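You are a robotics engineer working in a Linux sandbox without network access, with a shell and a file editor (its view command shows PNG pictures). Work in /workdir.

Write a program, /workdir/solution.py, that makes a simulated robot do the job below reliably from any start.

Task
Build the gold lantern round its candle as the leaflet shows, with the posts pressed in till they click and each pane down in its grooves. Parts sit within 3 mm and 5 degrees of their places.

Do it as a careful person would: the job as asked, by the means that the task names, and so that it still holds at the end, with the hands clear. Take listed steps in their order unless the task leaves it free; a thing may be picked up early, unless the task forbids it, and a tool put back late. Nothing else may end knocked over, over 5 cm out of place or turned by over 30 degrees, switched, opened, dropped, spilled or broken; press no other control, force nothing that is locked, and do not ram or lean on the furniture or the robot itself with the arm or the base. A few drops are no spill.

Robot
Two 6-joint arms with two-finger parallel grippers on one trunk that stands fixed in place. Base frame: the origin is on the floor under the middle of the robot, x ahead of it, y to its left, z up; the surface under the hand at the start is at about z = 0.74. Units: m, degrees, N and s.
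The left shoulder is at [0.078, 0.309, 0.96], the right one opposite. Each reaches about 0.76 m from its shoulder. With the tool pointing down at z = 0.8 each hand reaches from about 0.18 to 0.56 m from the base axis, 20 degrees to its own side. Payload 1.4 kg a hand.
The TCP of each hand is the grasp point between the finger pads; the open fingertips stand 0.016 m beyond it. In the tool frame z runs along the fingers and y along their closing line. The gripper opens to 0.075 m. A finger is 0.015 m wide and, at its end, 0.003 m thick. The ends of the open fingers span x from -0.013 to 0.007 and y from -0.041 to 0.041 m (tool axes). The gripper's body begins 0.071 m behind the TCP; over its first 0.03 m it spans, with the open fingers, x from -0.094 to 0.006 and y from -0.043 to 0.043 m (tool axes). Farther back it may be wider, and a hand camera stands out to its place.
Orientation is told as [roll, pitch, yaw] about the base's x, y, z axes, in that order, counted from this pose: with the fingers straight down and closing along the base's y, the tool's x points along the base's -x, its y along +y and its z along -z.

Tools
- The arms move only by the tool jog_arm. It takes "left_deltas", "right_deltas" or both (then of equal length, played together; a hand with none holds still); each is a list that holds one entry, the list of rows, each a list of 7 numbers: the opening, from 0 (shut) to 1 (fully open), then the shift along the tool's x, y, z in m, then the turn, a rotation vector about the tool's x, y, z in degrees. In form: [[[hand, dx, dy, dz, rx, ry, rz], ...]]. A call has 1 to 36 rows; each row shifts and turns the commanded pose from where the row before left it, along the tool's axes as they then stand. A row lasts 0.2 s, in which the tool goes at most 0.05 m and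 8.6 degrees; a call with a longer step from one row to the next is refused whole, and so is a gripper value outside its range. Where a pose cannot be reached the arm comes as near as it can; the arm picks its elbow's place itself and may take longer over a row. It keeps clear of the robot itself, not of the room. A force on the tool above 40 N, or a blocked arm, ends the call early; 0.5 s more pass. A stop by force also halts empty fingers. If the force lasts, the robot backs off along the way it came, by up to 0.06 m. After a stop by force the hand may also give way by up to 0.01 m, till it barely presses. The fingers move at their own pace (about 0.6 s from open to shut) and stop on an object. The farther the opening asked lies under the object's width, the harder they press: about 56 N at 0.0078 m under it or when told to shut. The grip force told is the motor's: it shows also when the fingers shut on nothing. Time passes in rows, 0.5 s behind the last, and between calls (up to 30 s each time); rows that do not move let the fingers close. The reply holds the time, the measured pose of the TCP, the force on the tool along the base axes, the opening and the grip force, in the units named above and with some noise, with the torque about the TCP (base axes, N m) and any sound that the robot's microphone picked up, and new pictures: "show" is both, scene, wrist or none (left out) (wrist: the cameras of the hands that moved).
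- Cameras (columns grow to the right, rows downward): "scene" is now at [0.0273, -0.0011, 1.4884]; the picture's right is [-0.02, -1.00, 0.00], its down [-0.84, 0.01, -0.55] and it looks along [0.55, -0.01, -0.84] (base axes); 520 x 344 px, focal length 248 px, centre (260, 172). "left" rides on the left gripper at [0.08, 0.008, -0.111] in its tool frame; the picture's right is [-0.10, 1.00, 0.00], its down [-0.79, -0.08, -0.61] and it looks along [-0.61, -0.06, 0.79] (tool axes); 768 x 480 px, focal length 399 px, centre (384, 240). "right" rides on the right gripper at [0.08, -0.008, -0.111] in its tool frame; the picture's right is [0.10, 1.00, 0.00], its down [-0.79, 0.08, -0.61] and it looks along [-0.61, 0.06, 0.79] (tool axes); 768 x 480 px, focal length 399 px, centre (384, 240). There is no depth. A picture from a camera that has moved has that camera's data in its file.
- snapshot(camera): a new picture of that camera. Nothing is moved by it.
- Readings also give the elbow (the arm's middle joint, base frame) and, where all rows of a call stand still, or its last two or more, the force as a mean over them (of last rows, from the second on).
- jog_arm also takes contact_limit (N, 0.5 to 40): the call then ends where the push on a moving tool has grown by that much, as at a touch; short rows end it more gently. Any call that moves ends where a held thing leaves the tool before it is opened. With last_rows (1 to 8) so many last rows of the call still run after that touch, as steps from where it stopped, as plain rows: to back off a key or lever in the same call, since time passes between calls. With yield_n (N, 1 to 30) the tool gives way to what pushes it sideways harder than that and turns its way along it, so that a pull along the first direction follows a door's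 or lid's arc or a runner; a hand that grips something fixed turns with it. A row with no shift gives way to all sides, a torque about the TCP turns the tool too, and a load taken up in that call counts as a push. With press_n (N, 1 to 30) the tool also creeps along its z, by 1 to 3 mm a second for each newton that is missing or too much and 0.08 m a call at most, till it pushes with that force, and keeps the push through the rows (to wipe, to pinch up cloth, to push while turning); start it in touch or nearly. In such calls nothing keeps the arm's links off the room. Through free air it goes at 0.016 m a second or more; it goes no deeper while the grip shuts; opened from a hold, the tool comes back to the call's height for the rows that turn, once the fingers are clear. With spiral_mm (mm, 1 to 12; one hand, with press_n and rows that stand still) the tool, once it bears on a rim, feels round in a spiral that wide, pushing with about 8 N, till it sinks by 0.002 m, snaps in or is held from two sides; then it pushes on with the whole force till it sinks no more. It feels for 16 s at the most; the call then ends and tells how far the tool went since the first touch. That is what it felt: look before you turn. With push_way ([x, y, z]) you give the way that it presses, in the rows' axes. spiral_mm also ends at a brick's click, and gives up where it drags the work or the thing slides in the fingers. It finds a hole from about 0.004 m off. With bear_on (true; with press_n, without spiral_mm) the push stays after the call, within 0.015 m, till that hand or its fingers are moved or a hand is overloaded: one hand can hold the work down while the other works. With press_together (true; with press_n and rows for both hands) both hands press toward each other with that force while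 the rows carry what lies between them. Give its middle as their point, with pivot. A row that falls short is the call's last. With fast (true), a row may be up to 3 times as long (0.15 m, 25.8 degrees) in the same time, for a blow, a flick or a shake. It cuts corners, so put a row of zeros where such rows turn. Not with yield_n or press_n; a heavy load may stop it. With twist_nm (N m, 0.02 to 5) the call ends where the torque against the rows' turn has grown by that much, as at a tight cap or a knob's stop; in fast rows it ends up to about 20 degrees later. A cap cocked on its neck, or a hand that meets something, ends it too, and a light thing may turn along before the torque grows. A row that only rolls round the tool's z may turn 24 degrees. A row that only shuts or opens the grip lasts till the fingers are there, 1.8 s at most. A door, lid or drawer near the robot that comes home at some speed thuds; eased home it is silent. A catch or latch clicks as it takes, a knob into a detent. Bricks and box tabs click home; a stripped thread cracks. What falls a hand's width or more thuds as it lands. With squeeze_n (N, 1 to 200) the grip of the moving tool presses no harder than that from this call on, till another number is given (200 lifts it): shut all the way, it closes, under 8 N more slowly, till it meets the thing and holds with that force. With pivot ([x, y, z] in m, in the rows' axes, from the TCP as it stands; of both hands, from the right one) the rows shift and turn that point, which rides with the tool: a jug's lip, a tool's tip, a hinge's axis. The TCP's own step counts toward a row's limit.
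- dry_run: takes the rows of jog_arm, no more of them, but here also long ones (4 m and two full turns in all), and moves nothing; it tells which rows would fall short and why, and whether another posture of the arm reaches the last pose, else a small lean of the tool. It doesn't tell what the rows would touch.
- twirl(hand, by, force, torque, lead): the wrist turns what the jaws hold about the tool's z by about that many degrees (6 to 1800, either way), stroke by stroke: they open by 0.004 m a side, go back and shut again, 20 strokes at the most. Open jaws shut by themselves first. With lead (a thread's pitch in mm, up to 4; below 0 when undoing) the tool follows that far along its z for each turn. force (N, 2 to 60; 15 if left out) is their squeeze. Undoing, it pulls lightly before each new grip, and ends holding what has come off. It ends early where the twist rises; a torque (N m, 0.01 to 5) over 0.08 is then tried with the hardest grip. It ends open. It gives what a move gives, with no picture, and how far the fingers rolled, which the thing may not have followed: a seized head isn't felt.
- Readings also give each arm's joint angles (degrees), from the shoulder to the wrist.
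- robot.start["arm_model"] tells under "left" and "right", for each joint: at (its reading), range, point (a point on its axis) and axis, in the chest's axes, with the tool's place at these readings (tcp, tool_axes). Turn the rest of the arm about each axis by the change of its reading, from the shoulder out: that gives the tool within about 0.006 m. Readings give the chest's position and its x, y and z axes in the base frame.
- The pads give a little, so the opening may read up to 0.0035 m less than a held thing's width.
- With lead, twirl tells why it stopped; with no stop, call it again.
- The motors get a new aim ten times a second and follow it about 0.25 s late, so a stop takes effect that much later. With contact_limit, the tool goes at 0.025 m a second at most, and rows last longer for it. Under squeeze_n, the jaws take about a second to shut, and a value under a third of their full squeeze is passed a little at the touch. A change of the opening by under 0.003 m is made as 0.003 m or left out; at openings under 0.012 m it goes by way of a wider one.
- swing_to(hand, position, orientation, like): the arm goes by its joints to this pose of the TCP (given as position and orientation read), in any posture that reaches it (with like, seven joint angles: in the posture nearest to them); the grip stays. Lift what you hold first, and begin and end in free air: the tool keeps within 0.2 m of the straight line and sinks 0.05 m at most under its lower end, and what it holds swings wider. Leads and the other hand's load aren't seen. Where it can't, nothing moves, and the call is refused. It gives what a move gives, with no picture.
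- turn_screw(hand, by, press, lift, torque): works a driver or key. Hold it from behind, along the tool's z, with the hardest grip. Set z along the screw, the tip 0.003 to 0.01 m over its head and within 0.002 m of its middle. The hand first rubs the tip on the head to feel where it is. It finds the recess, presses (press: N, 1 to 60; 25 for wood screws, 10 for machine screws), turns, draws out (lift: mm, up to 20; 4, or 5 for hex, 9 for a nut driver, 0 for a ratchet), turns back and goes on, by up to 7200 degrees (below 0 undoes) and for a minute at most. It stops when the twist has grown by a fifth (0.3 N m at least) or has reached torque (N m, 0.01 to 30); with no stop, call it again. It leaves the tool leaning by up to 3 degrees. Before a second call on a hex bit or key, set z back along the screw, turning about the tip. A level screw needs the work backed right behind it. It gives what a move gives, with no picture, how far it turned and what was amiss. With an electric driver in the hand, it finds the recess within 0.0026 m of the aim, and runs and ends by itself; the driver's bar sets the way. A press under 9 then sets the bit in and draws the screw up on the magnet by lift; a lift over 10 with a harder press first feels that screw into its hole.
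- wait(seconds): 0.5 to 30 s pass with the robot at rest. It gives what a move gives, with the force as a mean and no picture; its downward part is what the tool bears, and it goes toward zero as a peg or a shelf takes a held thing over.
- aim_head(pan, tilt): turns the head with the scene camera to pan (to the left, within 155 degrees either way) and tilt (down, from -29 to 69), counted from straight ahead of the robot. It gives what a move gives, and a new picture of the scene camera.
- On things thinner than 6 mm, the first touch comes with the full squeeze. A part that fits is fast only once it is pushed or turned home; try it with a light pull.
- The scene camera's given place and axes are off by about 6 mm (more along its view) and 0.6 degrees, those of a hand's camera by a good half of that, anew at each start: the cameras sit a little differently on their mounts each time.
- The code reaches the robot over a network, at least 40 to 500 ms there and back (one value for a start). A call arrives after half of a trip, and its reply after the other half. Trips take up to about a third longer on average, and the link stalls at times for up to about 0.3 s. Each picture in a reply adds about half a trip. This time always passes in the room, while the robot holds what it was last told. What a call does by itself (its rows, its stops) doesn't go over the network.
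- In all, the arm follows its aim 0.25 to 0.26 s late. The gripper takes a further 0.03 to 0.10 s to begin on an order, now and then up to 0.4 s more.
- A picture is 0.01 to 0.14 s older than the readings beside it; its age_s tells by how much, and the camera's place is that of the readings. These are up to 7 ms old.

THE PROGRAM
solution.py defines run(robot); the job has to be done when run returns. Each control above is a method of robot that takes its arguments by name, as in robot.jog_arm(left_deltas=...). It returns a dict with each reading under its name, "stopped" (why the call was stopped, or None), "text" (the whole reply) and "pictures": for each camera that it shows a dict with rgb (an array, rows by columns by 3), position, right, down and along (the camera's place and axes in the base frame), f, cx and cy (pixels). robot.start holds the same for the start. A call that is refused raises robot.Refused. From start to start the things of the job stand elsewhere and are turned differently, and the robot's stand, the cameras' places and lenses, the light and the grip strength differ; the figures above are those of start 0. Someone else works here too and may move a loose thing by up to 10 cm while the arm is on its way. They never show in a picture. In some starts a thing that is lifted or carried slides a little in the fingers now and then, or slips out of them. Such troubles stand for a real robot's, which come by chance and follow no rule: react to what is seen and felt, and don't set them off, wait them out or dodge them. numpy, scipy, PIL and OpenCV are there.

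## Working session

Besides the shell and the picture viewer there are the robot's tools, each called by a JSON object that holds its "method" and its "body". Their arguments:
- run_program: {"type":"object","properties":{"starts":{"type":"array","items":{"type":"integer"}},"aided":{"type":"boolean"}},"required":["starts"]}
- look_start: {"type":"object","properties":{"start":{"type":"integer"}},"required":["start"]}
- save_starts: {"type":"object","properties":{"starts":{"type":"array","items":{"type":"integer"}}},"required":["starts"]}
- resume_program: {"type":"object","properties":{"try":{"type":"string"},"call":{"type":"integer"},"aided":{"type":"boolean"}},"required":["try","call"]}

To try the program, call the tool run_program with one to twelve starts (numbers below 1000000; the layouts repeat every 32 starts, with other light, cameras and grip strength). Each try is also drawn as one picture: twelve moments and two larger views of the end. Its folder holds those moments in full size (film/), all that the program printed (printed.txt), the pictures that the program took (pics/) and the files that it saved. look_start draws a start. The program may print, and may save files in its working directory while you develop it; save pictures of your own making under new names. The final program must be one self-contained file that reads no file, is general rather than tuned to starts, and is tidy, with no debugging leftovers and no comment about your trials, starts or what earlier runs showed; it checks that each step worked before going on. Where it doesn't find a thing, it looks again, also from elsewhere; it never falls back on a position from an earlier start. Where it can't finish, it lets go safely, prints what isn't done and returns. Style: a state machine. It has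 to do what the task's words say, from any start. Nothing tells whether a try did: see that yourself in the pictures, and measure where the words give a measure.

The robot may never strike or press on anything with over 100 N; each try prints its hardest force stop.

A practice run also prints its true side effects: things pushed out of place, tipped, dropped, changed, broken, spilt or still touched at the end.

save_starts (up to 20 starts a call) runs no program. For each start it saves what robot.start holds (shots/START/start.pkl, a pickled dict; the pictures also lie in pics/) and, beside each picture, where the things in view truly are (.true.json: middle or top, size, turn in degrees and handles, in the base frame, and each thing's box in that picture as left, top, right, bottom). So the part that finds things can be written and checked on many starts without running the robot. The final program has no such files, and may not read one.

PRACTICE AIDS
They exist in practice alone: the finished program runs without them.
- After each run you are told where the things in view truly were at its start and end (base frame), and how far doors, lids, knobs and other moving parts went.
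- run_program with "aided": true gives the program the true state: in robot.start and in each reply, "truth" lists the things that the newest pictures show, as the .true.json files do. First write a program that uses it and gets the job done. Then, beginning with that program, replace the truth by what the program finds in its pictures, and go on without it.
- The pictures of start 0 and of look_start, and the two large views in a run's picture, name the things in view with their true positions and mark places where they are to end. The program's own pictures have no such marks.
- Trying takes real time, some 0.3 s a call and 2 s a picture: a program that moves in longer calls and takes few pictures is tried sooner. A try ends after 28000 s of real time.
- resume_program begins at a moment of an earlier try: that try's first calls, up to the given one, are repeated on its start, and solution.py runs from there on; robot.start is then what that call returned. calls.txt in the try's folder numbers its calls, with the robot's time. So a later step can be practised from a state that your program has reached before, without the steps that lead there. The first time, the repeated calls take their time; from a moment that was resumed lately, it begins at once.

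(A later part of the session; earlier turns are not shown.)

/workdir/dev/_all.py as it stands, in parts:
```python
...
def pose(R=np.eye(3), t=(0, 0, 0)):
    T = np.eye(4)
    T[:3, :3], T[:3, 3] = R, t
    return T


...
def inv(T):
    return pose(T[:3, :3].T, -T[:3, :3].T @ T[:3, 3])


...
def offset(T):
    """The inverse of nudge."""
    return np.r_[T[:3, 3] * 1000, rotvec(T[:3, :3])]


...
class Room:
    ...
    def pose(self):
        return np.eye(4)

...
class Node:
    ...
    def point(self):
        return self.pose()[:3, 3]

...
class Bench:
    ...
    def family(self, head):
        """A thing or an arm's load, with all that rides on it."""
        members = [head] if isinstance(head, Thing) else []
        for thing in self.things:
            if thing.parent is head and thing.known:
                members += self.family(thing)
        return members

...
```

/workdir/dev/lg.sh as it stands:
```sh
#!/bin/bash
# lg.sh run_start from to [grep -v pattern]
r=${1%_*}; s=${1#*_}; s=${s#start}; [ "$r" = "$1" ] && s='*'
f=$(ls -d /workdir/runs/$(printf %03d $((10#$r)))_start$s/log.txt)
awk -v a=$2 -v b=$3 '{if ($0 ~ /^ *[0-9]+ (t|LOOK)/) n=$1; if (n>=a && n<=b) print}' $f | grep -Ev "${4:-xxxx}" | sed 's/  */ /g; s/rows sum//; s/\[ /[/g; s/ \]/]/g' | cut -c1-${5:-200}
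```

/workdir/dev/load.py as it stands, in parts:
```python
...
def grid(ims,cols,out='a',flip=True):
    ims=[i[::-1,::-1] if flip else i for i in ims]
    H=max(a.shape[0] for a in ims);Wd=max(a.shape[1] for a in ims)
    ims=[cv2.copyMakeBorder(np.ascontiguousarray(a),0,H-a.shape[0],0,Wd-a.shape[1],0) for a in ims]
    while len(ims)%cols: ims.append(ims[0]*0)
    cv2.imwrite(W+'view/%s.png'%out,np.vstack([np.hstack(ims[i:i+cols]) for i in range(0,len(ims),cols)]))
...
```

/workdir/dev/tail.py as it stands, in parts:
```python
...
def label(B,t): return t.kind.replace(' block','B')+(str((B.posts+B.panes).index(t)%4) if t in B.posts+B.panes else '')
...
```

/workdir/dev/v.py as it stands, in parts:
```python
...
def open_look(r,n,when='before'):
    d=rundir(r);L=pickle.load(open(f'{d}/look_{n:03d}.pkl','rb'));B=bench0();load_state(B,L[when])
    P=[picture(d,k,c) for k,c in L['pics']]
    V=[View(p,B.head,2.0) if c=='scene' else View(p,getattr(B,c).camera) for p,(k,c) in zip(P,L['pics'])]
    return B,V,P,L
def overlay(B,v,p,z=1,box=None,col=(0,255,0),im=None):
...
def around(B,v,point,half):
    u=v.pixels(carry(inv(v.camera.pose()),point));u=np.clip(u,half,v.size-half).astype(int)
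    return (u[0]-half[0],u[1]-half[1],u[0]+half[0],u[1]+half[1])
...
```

View /workdir/view/a.png

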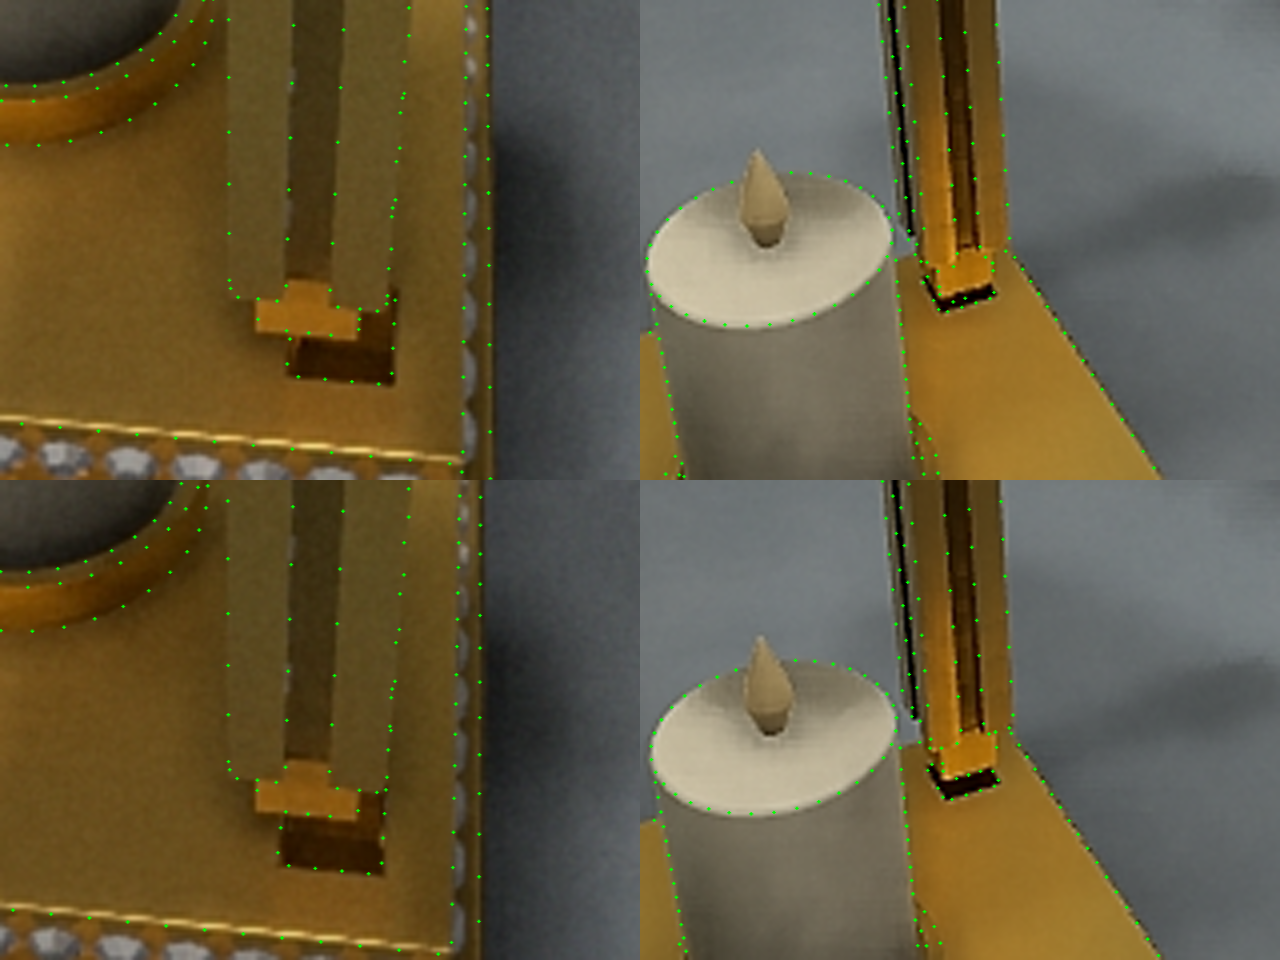

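```bash
cd /workdir && dev/lg.sh 023_28 335 389 'DRY|rows| [lr] [0-9]+ ' 110 | cut -c1-110 | head -75
```

```text
 miss [0.1 -1.03 -1.34] [-0.17 0.11 -0.02] lead [-0.15 0.65 0.6]
 miss [-0.44 -0.55 -1.25] [-0.17 0.19 0.02] lead [-0.11 0.78 1.19]
 miss [-0.66 0.11 -0.41] [0.23 0.02 0.01] lead [0.2 0.93 1.42]
 settle 3 calls, left [-0.12 -0.65 -0.41 -0.01 0.23 0.01]
 miss [0.53 1.06 2.01] [0.34 -0.15 0.01] lead [0.06 0.7 0.48]
 miss [-0.43 0.49 1.38] [0.14 0.01 0.] lead [0.27 0.58 -0.19]
 miss [0.05 1.73 0.7] [0.24 -0.07 -0.05] lead [0.32 -0.07 -0.5]
 miss [0.22 2.35 2.82] [0.44 -0.07 -0.06] lead [0.29 -0.87 -1.84]
 miss [-0.41 3.67 5.52] [1.35 -0.37 0.14] lead [0.78 -1.53 -4.34]
 344 LOOK r l base:29/1.00 roof:91/0.99 postB:226/0.99 paneB:124/0.97 candle:58/1.00 post0:177/0.91 post1:133/
 miss [-1.3 0.32 1.78] [0.55 -0.24 -0.23] lead [0.9 0.31 -0.79]
 348 LOOK r l base:13/1.00 roof:96/0.99 postB:220/0.99 paneB:124/0.97 candle:49/1.00 post0:164/0.92 post1:123/
 miss [0.33 -0.84 1.22] [-0.08 -0.01 -0.15] lead [0.75 0.63 -1.41]
 miss [0.17 -0.08 -0.3] [0.02 -0.1 0.] lead [0.73 0.67 -1.25]
 settle 1 calls, left [0.1 0.17 -0.3 0.1 0.01 0.01]
 miss [-0.26 0.25 -0.34] [-0.08 -0.02 0.05] lead [0.86 0.47 -1.09]
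 miss [0.57 0.73 -0.05] [0.02 -0.1 0.01] lead [0.66 0.12 -1.06]
 miss [0.67 1.22 0.64] [0.02 -0.1 0.01] lead [0.4 -0.48 -1.37]
 miss [0.87 1.77 3.25] [0.22 -0.18 -0.04] lead [0.13 -1.18 -2.95]
 miss [0.26 2.71 5.74] [1.12 -0.38 0.32] lead [0.27 -1.55 -5.59]
 357 LOOK r l base:30/1.00 roof:91/0.96 postB:228/0.99 paneB:122/0.98 candle:59/1.00 post0:175/0.91 post1:139/
 miss [-1.45 -0.46 -0.19] [0.22 -0.29 -0.14] lead [1. 0.41 0.15]
 361 LOOK r l base:17/1.00 roof:93/0.99 postB:225/0.99 paneB:121/0.98 candle:49/1.00 post0:165/0.93 post1:124/
 miss [0.06 -0.47 1.51] [0. -0.09 -0.12] lead [1.06 0.63 -0.6]
 miss [0.37 0.99 2.41] [0.1 -0.26 -0.02] lead [1.09 0.22 -1.78]
 miss [-0.34 0.12 -0.21] [0. -0. -0.07] lead [1.26 0.15 -1.67]
 settle 2 calls, left [-0.13 -0.34 -0.22 0.01 0. -0.07]
 miss [0.3 0.74 -0.42] [0.01 -0.09 -0.02] lead [1.18 -0.22 -1.46]
 miss [0.13 -0.13 0.27] [-0.09 -0.01 0.03] lead [1.11 -0.24 -1.61]
 miss [0.33 1.46 0.3] [0.3 -0. -0.07] lead [0.94 -0.72 -1.71]
 miss [0.39 2.09 2.94] [0.6 -0.25 -0.02] lead [0.96 -1.24 -3.06]
 miss [-0.22 3.02 5.58] [1.21 0.05 0.03] lead [1.02 -1.72 -5.66]
 371 LOOK r l base:29/1.00 roof:93/0.97 postB:227/0.99 paneB:121/0.98 candle:59/1.00 post0:180/0.91 post1:135/
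 miss [0.23 0.84 0.61] [0.58 -0.15 -0.11] lead [0.03 0.08 -0.21]
 375 LOOK r l base:13/1.00 roof:92/0.98 postB:225/0.99 paneB:121/0.98 candle:49/1.00 post0:162/0.91 post1:133/
 miss [0.52 0.05 1.64] [-0.05 -0.18 -0.12] lead [-0.06 -0.01 -1.02]
 miss [0.48 -0.72 0.52] [-0.05 -0.1 -0.27] lead [-0.19 0.27 -1.28]
 miss [-1.13 -0.68 -0.32] [-0.15 0.16 0.18] lead [0.22 0.48 -1.15]
 miss [0.29 -0.68 -2.31] [-0.05 -0.1 0.14] lead [0.14 0.78 0.01]
 miss [-0.55 -0.99 -1.82] [0.05 0.16 -0.01] lead [0.27 1.32 0.91]
 miss [-0.29 -0.16 0.48] [0.05 -0.01 0.1] lead [0.42 1.46 0.68]
 settle 5 calls, left [0.12 -0.3 0.49 0.01 0.05 0.1]
 miss [0.33 0.63 1.88] [0.15 -0.1 0.15] lead [0.32 1.29 -0.24]
 miss [-0.5 0.7 1.35] [-0.04 -0.02 0.1] lead [0.57 0.89 -0.92]
 miss [0.55 1.58 0.66] [0.06 -0.1 0.05] lead [0.37 0.14 -1.23]
 miss [0.44 2.14 3.28] [0.26 -0.18 0.01] lead [0.3 -0.7 -2.82]
 miss [-0.52 2.98 5.75] [1.16 0.11 -0.35] lead [0.52 -1.23 -5.5]
 388 LOOK r l base:30/1.00 roof:94/0.97 postB:229/0.99 paneB:121/0.98 candle:52/1.00 post0:171/0.91 post1:121/
 389 t TROUBLE Trouble('the pane does not find its grooves')
 389 t STATE recover
```

```bash
cd /workdir && dev/lg.sh 023_9 515 532 'DRY|miss \[' 200; dev/lg.sh 023_12 455 490 'DRY|miss \[' 200
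```

```text
 515 t615.6 r 1  [-2.8 -5.3 -6.3] at [316.1 -39.5 873.6] F [3.2, 1.2, -0.1] op 0.003 
 516 t616.9 r 2  [0. 0. 0.] at [315.5 -41. 873.] F [0.9, 0.2, -0.2] op 0.026 
 517 t618.6 r 5  [-2.3 -4.3 -47.7] at [317.2 -61.6 915.8] F [0.8, 1.3, -0.6] op 0.026 
 519 LOOK r l base:45/0.82 roof:25/1.00 postB:118/0.99 paneB:117/0.99 candle:14/1.00 post0:161/0.92 post1:167/0.92 post2:146/0.88 post3:86/0.88 pane0:203/0.85 pane1:166/0.87 pane2:205/0.91 pane3:145/0
 LEFT pane0 right [0.74 0.09 0.62 -0.21 -0.33 -0.04] [0.39 -0.23 0.31 -0.13 0.1 -0.06]
 519 t STATE set_roof
 521 t625.5 r 25  [206.7 -243.7 -222.5] at [285.8 -409.7 1037.1] F [0.3, -0.4, -0.2] op 0.026 
 523 t629.8 l 17  [148.9 338.8 110.4] at [374.1 364.6 843.8] F [0.0, -0.4, -1.1] op 0.06 
 524 LOOK l base:41/0.78 postB:122/1.00 post0:13/0.85 post1:87/0.89 pane0:5/1.00 pane2:50/0.78 pane3:24/0.71 MISSING ['roof'] 0.3s
 525 LOOK l base:41/0.80 postB:123/1.00 post0:13/0.85 post1:87/0.89 pane0:5/1.00 pane2:51/0.80 pane3:24/0.71 MISSING ['roof'] 0.3s
 525 t TROUBLE Trouble('the roof is not seen where it should be')
 525 t STATE recover
 526 t631.8 l 1  [0.3 1.8 -1.8] at [374.3 365.4 844.2] F [-0.4, 0.2, -0.7] op 0.06 
 527 t632.7 r 1  [-2.7 -0.4 0.7] at [285.5 -411.1 1037.] F [0.0, 0.6, -0.5] op 0.026 
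 527 t STATE survey
 529 LOOK s base:59/0.90 postB:64/0.86 paneB:70/0.79 candle:10/0.80 post0:22/0.59 post1:12/0.58 post2:21/0.81 post3:21/0.52 pane0:42/0.83 pane1:35/0.77 pane2:2/1.00 pane3:6/0.83 MISSING ['roof'] 0.3s
 531 t638.5 l 13  [53.3 2.2 -202.4] at [282.7 399. 1024.8] F [0.6, 0.0, -0.7] op 0.06 
 455 t520.4 l 22  [129.1 153.8 102.6] at [251.1 299.7 844.6] F [-0.5, -0.4, 0.9] op 0.0598 
 456 LOOK l base:43/0.77 roof:62/0.97 postB:74/1.00 post3:35/0.71 pane1:41/0.83 0.1s
 457 t521.7 l 2  [1.6 1.2 13.1] at [250.6 298.7 830.7] F [0.3, -1.0, 0.9] op 0.0598 
 settle 1 calls, left [1.55 -0.03 -1.02 -0.05 0.15 -0.08]
 458 t523.2 l 4  [0.6 0.9 24.4] at [251.2 289.7 808.4] F [0.2, 0.7, 0.6] op 0.0598 
 459 LOOK l base:39/0.79 roof:55/0.96 postB:69/1.00 post3:18/0.56 pane1:26/0.69 0.1s
 460 t524.4 l 1  [0.4 -0.5 6.3] at [249.8 288.3 802.] F [0.6, 0.9, 0.1] op 0.0598 
 settle 1 calls, left [0.14 -0.18 -0.14 -0.19 -0.03 -0.13]
 461 t525.7 l 2  [0. 0. 0.] at [250.2 287.9 802.] F [-0.8, 0.4, 0.6] op 0.0272 
 462 t527.2 l 4  [-7.9 1.4 -21.2] at [248.1 287.4 821.4] F [-0.2, 0.2, -2.4] op 0.0272 
 settle 1 calls, left [-0.19 -2.1 0.61 0.41 -0.31 -0.03]
 463 LOOK l base:38/0.87 roof:57/1.00 postB:67/1.00 post1:4/0.50 post3:10/0.10 0.1s
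 465 t529.6 l 18  [-315.4 17.7 -73.] at [289.7 283.9 906.3] F [2.0, 0.3, -0.3] op 0.0 stopped in row 5 (left hand): the held thing left the tool; the commanded pose is now the measured one ['stopped i
 465 t TROUBLE Trouble('the left arm did not get there: stopped in row 5 (left hand): the held thing left the tool; the commanded pose is now the measured one')
 465 t STATE recover
 466 t530.9 l 2  [0. 0. 0.] at [289.7 284.2 906.3] F [0.3, 0.6, -0.6] op 0.0201 
 467 t531.8 r 1  [1.7 1.6 0.] at [274.7 -388.3 1025.3] F [-0.6, -0.2, -0.3] op 0.0262 
 467 t STATE survey
 469 LOOK s base:62/0.77 postB:57/0.72 paneB:104/0.78 candle:16/1.00 post0:24/0.71 post1:23/0.61 post2:29/0.62 post3:20/0.50 pane0:51/0.73 pane1:7/1.00 pane2:9/1.00 pane3:53/0.79 0.1s
 471 t537.7 l 16  [47.2 61.5 -138.6] at [277.1 394.9 1022.6] F [-0.5, -0.1, -0.8] op 0.0201 
 473 LOOK s base:62/0.77 roof:62/1.00 postB:89/0.71 paneB:104/0.77 candle:16/1.00 post0:24/0.71 post1:24/0.62 post2:29/0.62 post3:20/0.45 pane0:52/0.63 pane1:7/1.00 pane2:9/1.00 pane3:53/0.79 0.1s
 474 LOOK l postB:129/1.00 0.0s
 475 LOOK r paneB:70/0.79 0.0s
 475 t STATE set_roof
 477 t543.8 l 15  [115.8 -41.1 166.4] at [240.5 288.5 844.] F [-0.7, 0.0, 0.8] op 0.0598 
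 478 LOOK l roof:64/0.97 postB:81/1.00 0.1s
 479 t545.2 l 2  [0.9 -2.3 13.9] at [242.2 291.3 830.3] F [-1.0, -0.2, -0.5] op 0.0598 
 settle 1 calls, left [0.73 -0.75 -0.79 -0.06 0.09 0.14]
 480 t546.6 l 4  [-0.7 -1.4 24.3] at [242. 298.9 808.] F [0.4, -0.2, 1.1] op 0.0598 
 481 LOOK l roof:54/0.98 postB:71/1.00 0.1s
 482 t547.8 l 1  [-0.4 -0.2 6.6] at [241.4 300.5 801.1] F [0.3, -0.2, 0.7] op 0.0598 
 settle 1 calls, left [0.75 0.29 -0.08 0.31 0.16 0.2]
 483 t549.1 l 2  [0. 0. 0.] at [241.6 301. 800.8] F [0.4, -0.7, 1.4] op 0.0272 
 484 t550.8 l 4  [-5.5 -0.8 -21.3] at [245.4 300. 826.2] F [-0.4, -0.5, 0.5] op 0.0 stopped in row 4 (left hand): the held thing left the tool; the commanded pose is now the measured one ['stopped in 
 484 t TROUBLE Trouble('the left arm was halted: stopped in row 4 (left hand): the held thing left the tool; the commanded pose is now the measured one')
 484 t STATE recover
 485 t552.1 l 2  [0. 0. 0.] at [245.2 299.8 826.3] F [0.5, -0.4, 0.1] op 0.0201 
 485 t STATE survey
 487 LOOK s base:62/0.76 postB:77/0.70 paneB:103/0.77 candle:16/1.00 post0:24/0.67 post1:23/0.65 post2:29/0.62 post3:20/0.45 pane0:52/0.65 pane1:7/1.00 pane2:9/1.00 pane3:53/0.81 0.1s
 489 t558.3 l 18  [-111.9 27.1 -183.9] at [278.7 394.7 1023.9] F [0.8, -0.2, 0.7] op 0.0201 
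```

```bash
cd /workdir && grep -a "LEFT pane\|TROUBLE\|STATE set_pane" runs/023_start28/log.txt | cut -c1-150; cd dev; python - <<'E'
from v import *
ims=[]
for n in (357,388):
    B,V,P,L=open_look('023_28',n,'after')
    th=B.family(B.right)[0] if B.family(B.right) else B.family(B.left)[0]
    print(label(B,th),offset(inv(B.base.pose())@th.pose()))
    for v,p in zip(V,P):
        box=around(B,v,th.point(),np.array([107,80]))
        ims.append(overlay(B,v,p,3,box)[::-1,::-1])
grid(ims,2,flip=False)
E
```

```text
 124 t TROUBLE Trouble('the post does not find its socket')
 310 t STATE set_pane
 389 t TROUBLE Trouble('the pane does not find its grooves')
 401 t STATE set_pane
   LEFT pane1 right [ 0.23  0.08  0.22 -0.17 -0.36 -0.27] [ 0.1  -0.03 -0.19 -0.44 -0.05 -0.15]
 436 t STATE set_pane
 508 t TROUBLE Trouble('the pane does not find its grooves')
 521 t STATE set_pane
   LEFT pane2 right [-0.76  0.62  0.35  0.31  0.03 -0.28] [-0.32  0.12 -0.88 -0.04 -0.46 -0.2 ]
 556 t STATE set_pane
   LEFT pane3 right [ 0.35  0.09 -0.36  0.01 -0.04 -0.11] [ 0.09 -0.13 -0.49  0.12  0.08 -0.04]
 605 t STATE set_pane
   LEFT pane0 right [ 0.87 -0.61  0.26 -0.32 -0.16 -0.54] [ 0.7  -0.44  0.28  0.01  0.12 -0.17]
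pane1 [-48.2   -3.03 138.43  -2.1    3.07  90.09]
pane1 [-46.54  -4.63 138.38  -2.55   2.7   89.33]
```

View /workdir/view/a.png

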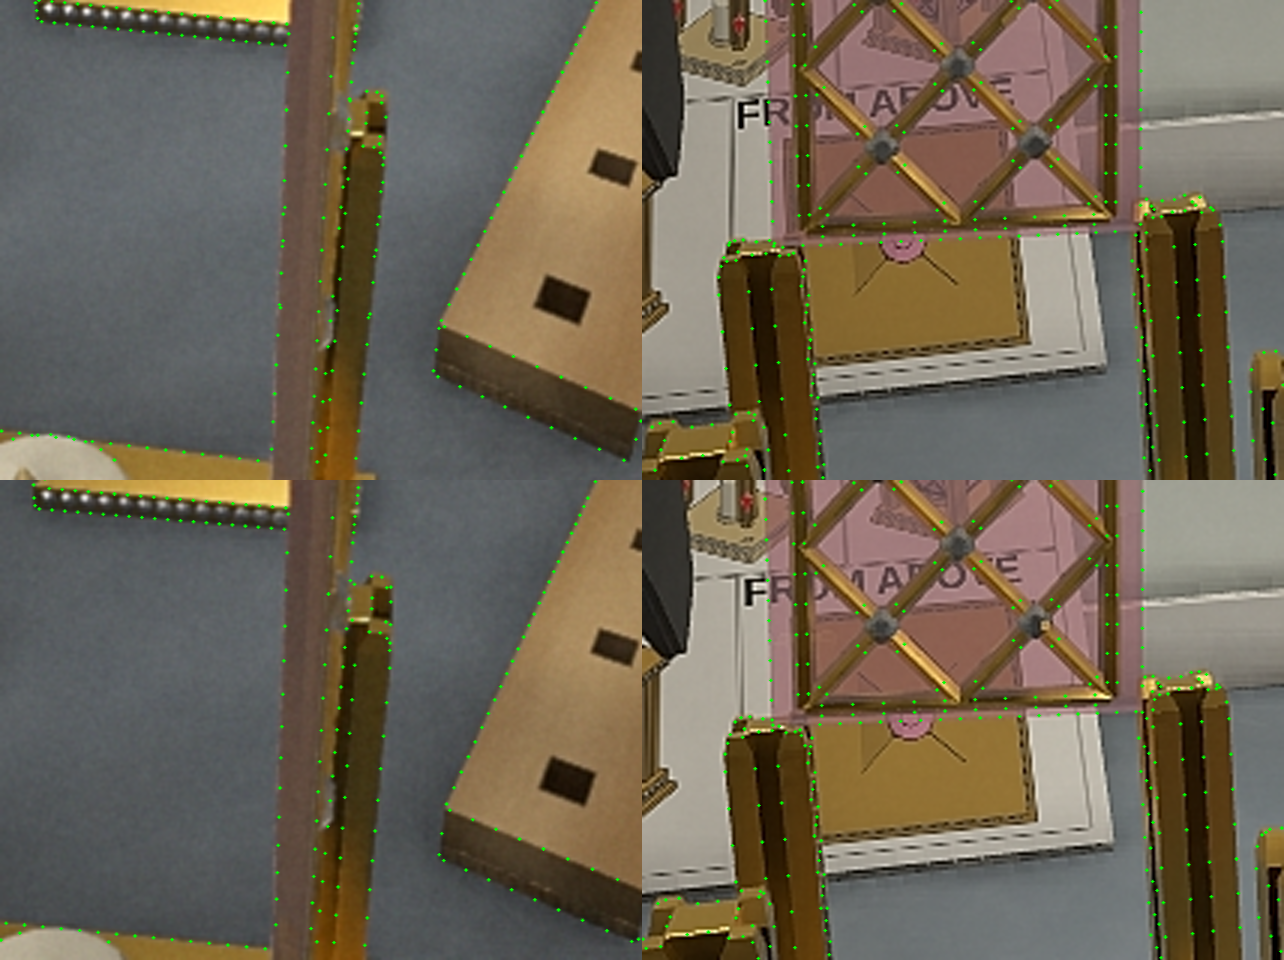

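```bash
cd /workdir && grep -a "STATE\|TROUBLE" runs/023_start5/log.txt | cut -c1-90 | sed -n 8,20p; dev/lg.sh 023_5 255 297 'DRY|miss \[|settle' 190
```

```text
 206 t STATE set_post
 248 t STATE set_pane
 279 t TROUBLE Trouble('the pane block is not seen where it should be')
 279 t STATE recover
 282 t STATE survey
 290 t STATE set_pane
 336 t STATE set_pane
 383 t STATE set_pane
 430 t STATE set_pane
 444 t TROUBLE Trouble('the right arm cannot reach there')
 444 t STATE recover
 448 t STATE survey
 456 t STATE set_pane
 255 t379.3 r 4  [0.5 2.6 26.8] at [531. -293.6 853.6] F [-0.9, 0.0, 1.1] op 0.0259 
 256 LOOK r paneB:35/0.94 pane0:108/0.86 pane1:161/0.80 pane2:176/0.75 pane3:57/0.84 0.1s
 257 t381.2 r 2  [0.2 -0.8 7.4] at [529.7 -293.3 847.4] F [0.5, -0.2, 0.5] op 0.0259 
 258 t382.2 r 1  [-0.6 0.1 1.3] at [529.1 -293.6 843.6] F [0.3, -0.3, -0.1] op 0.0259 
 259 t383.4 r 1  [-0.7 0.3 -0.7] at [528.5 -294.7 842.4] F [-3.9, 0.0, -0.1] op 0.0259 
 260 t384.6 r 1  [-0.2 0.5 -1.5] at [529.3 -294.7 842.6] F [-0.5, 0.7, -0.8] op 0.0259 
 261 t386.0 r 2  [0. 0. 0.] at [530.5 -294.7 845.1] F [-0.3, 0.1, 1.4] op 0.0032 
 262 t387.3 r 2  [-4.8 -11.8 0.6] at [525.6 -296.9 844.6] F [-0.7, 0.7, 0.1] op 0.0032 
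 263 t388.8 r 3  [-6. -16.5 2.1] at [517.8 -300. 845.2] F [5.5, 0.9, -0.8] op 0.0032 
 264 t390.4 r 4  [-6.6 -19. 2.3] at [501. -306.3 845.1] F [2.0, 0.7, -1.0] op 0.0032 
 265 t392.0 r 3  [-5.7 -17.2 2.4] at [485.1 -312. 846.3] F [4.2, 0.2, 0.0] op 0.0032 
 266 t393.4 r 3  [-5. -15.6 2.9] at [474.5 -318.5 847.7] F [3.5, 0.5, 1.0] op 0.0032 
 267 t394.8 r 3  [-3.8 -16.7 3.5] at [459.2 -322.9 848.1] F [4.5, 1.5, -0.3] op 0.0032 
 268 t396.3 r 3  [-3.8 -15.5 3.7] at [443.2 -328.2 847.8] F [4.0, 0.6, -0.7] op 0.0032 
 269 t397.8 r 3  [-3.3 -14. 3.5] at [429. -332.9 847.] F [3.7, 0.2, -0.6] op 0.0032 
 270 t399.1 r 2  [-3.1 -13.4 3.1] at [415.3 -337. 846.6] F [4.1, 0.4, -0.4] op 0.0032 
 271 t400.4 r 2  [-3.3 -13. 2.9] at [401.5 -339.5 846.8] F [5.5, 1.3, -1.1] op 0.0032 
 272 t401.7 r 2  [-4.3 -12.5 3.2] at [388.4 -344.2 846.5] F [4.0, 0.8, -0.8] op 0.0032 
 273 t403.1 r 2  [-4. -12.4 3.] at [375.6 -348.9 845.3] F [4.2, 1.2, -0.5] op 0.0032 
 274 t404.3 r 2  [-3.8 -12.6 2.4] at [361.4 -353.2 845.7] F [2.5, 1.3, 1.0] op 0.0032 
 275 t405.8 r 3  [1. 24. -4.1] at [363.6 -353.3 845.5] F [0.1, -0.6, 0.3] op 0.0032 
 276 t407.4 r 2  [0. 0. 0.] at [362.9 -353. 845.5] F [0.9, 0.2, 0.7] op 0.0262 
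 277 t409.4 r 5  [1. -2.6 -46.7] at [360.2 -346. 890.] F [-0.3, -1.1, -0.6] op 0.0262 
 278 LOOK r pane0:116/0.66 pane1:217/0.47 pane2:199/0.57 pane3:107/0.39 MISSING ['paneB', 'pane1', 'pane3'] 0.4s
 279 LOOK r pane0:82/0.56 pane1:211/0.57 pane3:164/0.44 MISSING ['paneB', 'pane2', 'pane3'] 0.4s
 279 t TROUBLE Trouble('the pane block is not seen where it should be')
 279 t STATE recover
 280 t412.2 l 1  [-4.5 -1.2 -0.1] at [272.5 404.2 1033.1] F [-0.7, 0.5, 0.4] op 0.0423 
 281 t413.4 r 1  [1.2 -2.7 1.9] at [359.1 -346.7 889.5] F [1.3, 0.1, 0.4] op 0.0262 
 282 t414.7 r 2  [-1.8 -1.2 -9.2] at [357.4 -346.4 897.] F [-1.2, -0.6, -0.6] op 0.0262 
 282 t STATE survey
 SHIFT paneB [-16.21 5.25 0. 0. -0. 0.53]
 284 LOOK s base:76/0.84 roof:54/0.96 postB:65/0.85 paneB:59/0.85 candle:14/1.00 post0:20/0.70 post1:18/0.61 post2:14/0.50 post3:21/0.81 pane0:44/0.64 pane1:41/0.76 pane2:8/0.62 pane3:18/0.8
 286 t422.0 r 13  [-3.4 -98.3 -124.4] at [263.8 -389.4 1020.7] F [0.7, -0.2, -0.6] op 0.0262 
 288 LOOK s base:76/0.83 roof:54/0.96 postB:66/0.86 paneB:59/0.85 candle:14/1.00 post0:20/0.70 post1:18/0.61 post2:14/0.50 post3:21/0.81 pane0:37/0.73 pane1:40/0.82 pane2:43/0.74 pane3:50/0.
 289 LOOK l roof:58/0.67 postB:134/1.00 0.1s
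 SHIFT paneB [1.53 3.19 -0.01 -0.01 0. -0.19]
 290 LOOK r base:38/0.55 paneB:80/0.65 post0:111/0.95 pane0:71/0.73 pane1:101/0.83 pane2:185/0.79 MISSING ['pane3'] 0.3s
 290 t STATE set_pane
 292 t430.2 r 15  [4.3 157.1 129.4] at [410.6 -315.2 886.1] F [0.7, 0.4, 1.1] op 0.0262 
 293 LOOK r pane0:229/0.60 pane1:209/0.51 pane2:110/0.71 pane3:108/0.62 MISSING ['paneB', 'pane1'] 0.3s
 SHIFT pane3 [-0.18 0.3 3.65 2.49 -1.4 -1.22]
 294 LOOK r pane0:229/0.63 pane1:207/0.55 pane2:110/0.71 pane3:109/0.61 MISSING ['paneB'] 0.3s
 295 t433.4 r 3  [0.9 -0.1 16.8] at [407.9 -323.5 867.3] F [-0.3, 0.3, 0.0] op 0.0262 
 296 t435.3 r 4  [-0.9 2.7 24.7] at [410.7 -334.3 848.4] F [0.9, 0.4, 0.6] op 0.0262 
 297 LOOK r pane0:184/0.60 pane1:191/0.54 pane2:114/0.68 pane3:94/0.52 MISSING ['paneB', 'pane1', 'pane3'] 0.3s
```

```bash
cd /workdir && dev/lg.sh 023_5 420 457 'settle' 170
```

```text
 420 t620.8 r 3  [5.2 -1.4 19.4] at [328.2 -92.6 885.2] F [-0.4, 0.1, 0.1] op 0.0032 
 miss [-0.03 0.17 0.79] [0.29 0.11 0.05] lead [1.03 2.91 -1.98]
 421 t622.4 r 3  [4.9 -1.2 17.6] at [326.8 -91.3 866.9] F [-0.9, -0.1, 1.4] op 0.0032 
 miss [-1.48 1.11 0.41] [0.21 0.16 0.04] lead [1.66 2.62 -2.17]
 422 t623.6 r 2  [2.7 -1.3 8.7] at [328.1 -91.9 857.5] F [-0.2, -0.6, -0.4] op 0.0032 
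 miss [-0.23 0.31 -0.04] [0.22 0.25 -0.03] lead [1.6 2.67 -2.13]
 423 t624.7 r 1  [1.4 -0.3 4.8] at [327.2 -90.6 855.5] F [0.0, 0.1, 4.1] op 0.0032 
 miss [-0.76 1.08 2.95] [-0.14 -0.01 0.02] lead [2. 2.02 -3.62]
 425 LOOK r l base:101/0.82 roof:55/0.87 postB:113/1.00 paneB:137/1.00 candle:65/0.97 post0:87/0.98 post1:144/0.86 post2:108/0.90 post3:65/0.88 pane0:180/0.83 pane1:193/0
 426 t627.2 r 1  [1.5 1.1 -4.4] at [328.2 -92. 856.] F [0.3, 0.9, -0.8] op 0.0032 
 427 t628.6 r 2  [0. 0. 0.] at [328.3 -91.5 856.1] F [-0.1, -0.6, -0.3] op 0.0262 
 428 t630.5 r 5  [2.8 3.7 -47.6] at [324.3 -107.2 898.7] F [-0.1, 0.6, -0.4] op 0.0262 
 miss [0.07 -0.59 -1.65] [-0.38 0.01 -0.09] lead [-0.03 0.3 0.8]
 430 LOOK r l base:86/0.81 roof:92/0.92 postB:140/0.99 paneB:135/1.00 candle:65/0.95 post0:124/0.92 post1:141/0.87 post2:167/0.90 post3:99/0.89 pane0:181/0.81 pane1:258/0
 LEFT pane1 right [0.49 0.3 0.37 0.13 -0.12 -0.35] [0.44 0.14 -0.06 -0.13 0.01 -0.26]
 430 t STATE set_pane
 432 t642.0 l 28  [-150.6 490.6 53.8] at [269.1 403.1 1032.1] F [-0.7, 0.0, 0.9] op 0.0749 
 434 t646.4 r 15  [196.7 -216.9 -47.2] at [508.6 -351.1 889.9] F [-0.9, -0.3, -0.5] op 0.0262 
 435 LOOK r base:52/0.85 roof:4/1.00 paneB:69/0.70 post1:60/0.98 pane0:98/0.92 pane1:3/0.33 0.1s
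 436 t648.2 r 2  [-0.6 0.5 14.8] at [506.9 -348.4 875.6] F [-2.4, -0.2, 0.0] op 0.0262 
 miss [0.03 -0.64 1.26] [0.42 -0.26 -0.] lead [-0.03 0.3 -0.6]
 437 t650.1 r 4  [0.6 -2. 26.6] at [508.4 -345.9 851.2] F [1.0, -0.3, 0.0] op 0.0262 
 miss [0.52 -2.54 2.46] [0.05 -0.16 -0.04] lead [-0.35 1.48 -1.82]
 438 LOOK r base:37/0.81 paneB:72/0.79 post1:28/0.86 pane0:105/0.91 0.1s
 439 t652.0 r 2  [-2.2 -0.5 7.] at [508.4 -342.4 844.1] F [0.4, -0.4, -0.3] op 0.0262 
 miss [-0.08 -1.14 0.65] [-0.02 -0.15 -0.2] lead [-0.35 1.99 -2.14]
 440 t653.5 r 2  [0. 0. 0.] at [508.2 -342.6 843.7] F [-0.8, -0.6, -0.2] op 0.0032 
 441 t654.7 r 2  [-3. -13.2 0.1] at [512.2 -341.8 844.2] F [-4.6, 0.8, 0.4] op 0.0032 
 miss [-9.39 -2.63 -0.21] [-0.08 2.03 -0.32] lead [4.52 3.31 -2.15]
 442 t656.2 r 3  [-5.2 -18.2 -0.2] at [517. -339.9 846.1] F [-4.5, -1.1, 1.1] op 0.0032 
 miss [-17.99 -3.96 0.85] [-1.04 4.4 -0.21] lead [13.97 5.45 -2.14]
 443 t658.0 r 4  [-6.2 -22.8 -0.7] at [536.2 -334.8 845.4] F [-6.3, -0.8, 1.1] op 0.0032 
 miss [-12.32 -2.12 0.64] [-0.52 2.82 -0.53] lead [20.34 6.74 -1.15]
 444 t659.6 r 4  [-5.2 -19.7 -0.1] at [561.3 -326.6 832.7] F [-3.7, 0.1, 0.0] op 0.0032 
 miss [-0.8 2.98 -11.74] [-0.02 1.45 -0.24] lead [21.6 5.69 6.91]
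 444 t TROUBLE Trouble('the right arm cannot reach there')
 444 t STATE recover
 445 t660.8 l 1  [-2.1 -1. -2.] at [269.6 402.3 1033.3] F [-1.4, -0.2, -1.1] op 0.0749 
 446 t662.3 r 3  [7.1 21. 11.] at [583.1 -329.4 851.] F [5.7, -2.1, 4.1] op 0.0032 
 447 t663.9 r 2  [0. 0. 0.] at [583. -329.7 844.6] F [4.8, -0.2, 2.4] op 0.0234 
 448 t666.2 r 7  [-0.2 -20. -22.7] at [584.1 -331.9 858.] F [0.8, -0.5, -0.4] op 0.0231 
 miss [2.22 -0.43 3.89] [0.07 -0.67 0.08] lead [-1.14 0.22 -1.86]
 448 t STATE survey
 SHIFT paneB [-5.99 -17.64 -0.05 -0. -0. 0.24]
 450 LOOK s base:57/0.88 roof:54/1.00 postB:66/0.88 paneB:72/0.76 candle:11/1.00 post0:20/0.80 post1:17/0.65 post2:13/0.62 post3:21/0.86 pane1:40/0.72 pane3:35/0.74 MISSI
 452 t676.2 r 28  [95.5 197.1 -199.] at [258.3 -387.7 1014.3] F [-1.0, 0.6, -1.3] op 0.0231 
 454 LOOK s base:57/0.88 roof:54/1.00 postB:66/0.86 paneB:64/0.70 candle:11/1.00 post0:20/0.70 post1:17/0.65 post2:13/0.62 post3:21/0.86 pane0:45/0.58 pane1:41/0.80 pane3
 455 LOOK l roof:59/0.68 postB:135/1.00 0.1s
 SHIFT pane0 [0.69 0.91 -7.47 -1.78 0.37 0.25]
 456 LOOK r base:50/0.74 paneB:102/0.94 post0:117/0.90 pane0:112/0.69 pane3:27/0.67 0.1s
 456 t STATE set_pane
 456 t TROUBLE Trouble('the right arm has no free way')
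 456 t STATE recover
 457 t680.8 r 1  [3.5 -0.2 3.7] at [260.5 -389.4 1017.6] F [0.7, -0.8, 1.4] op 0.0262 
 457 t STATE survey
```

```bash
cd /workdir/dev; python v.py 023_5 278,290,293,438
```

```text
(no output)
```

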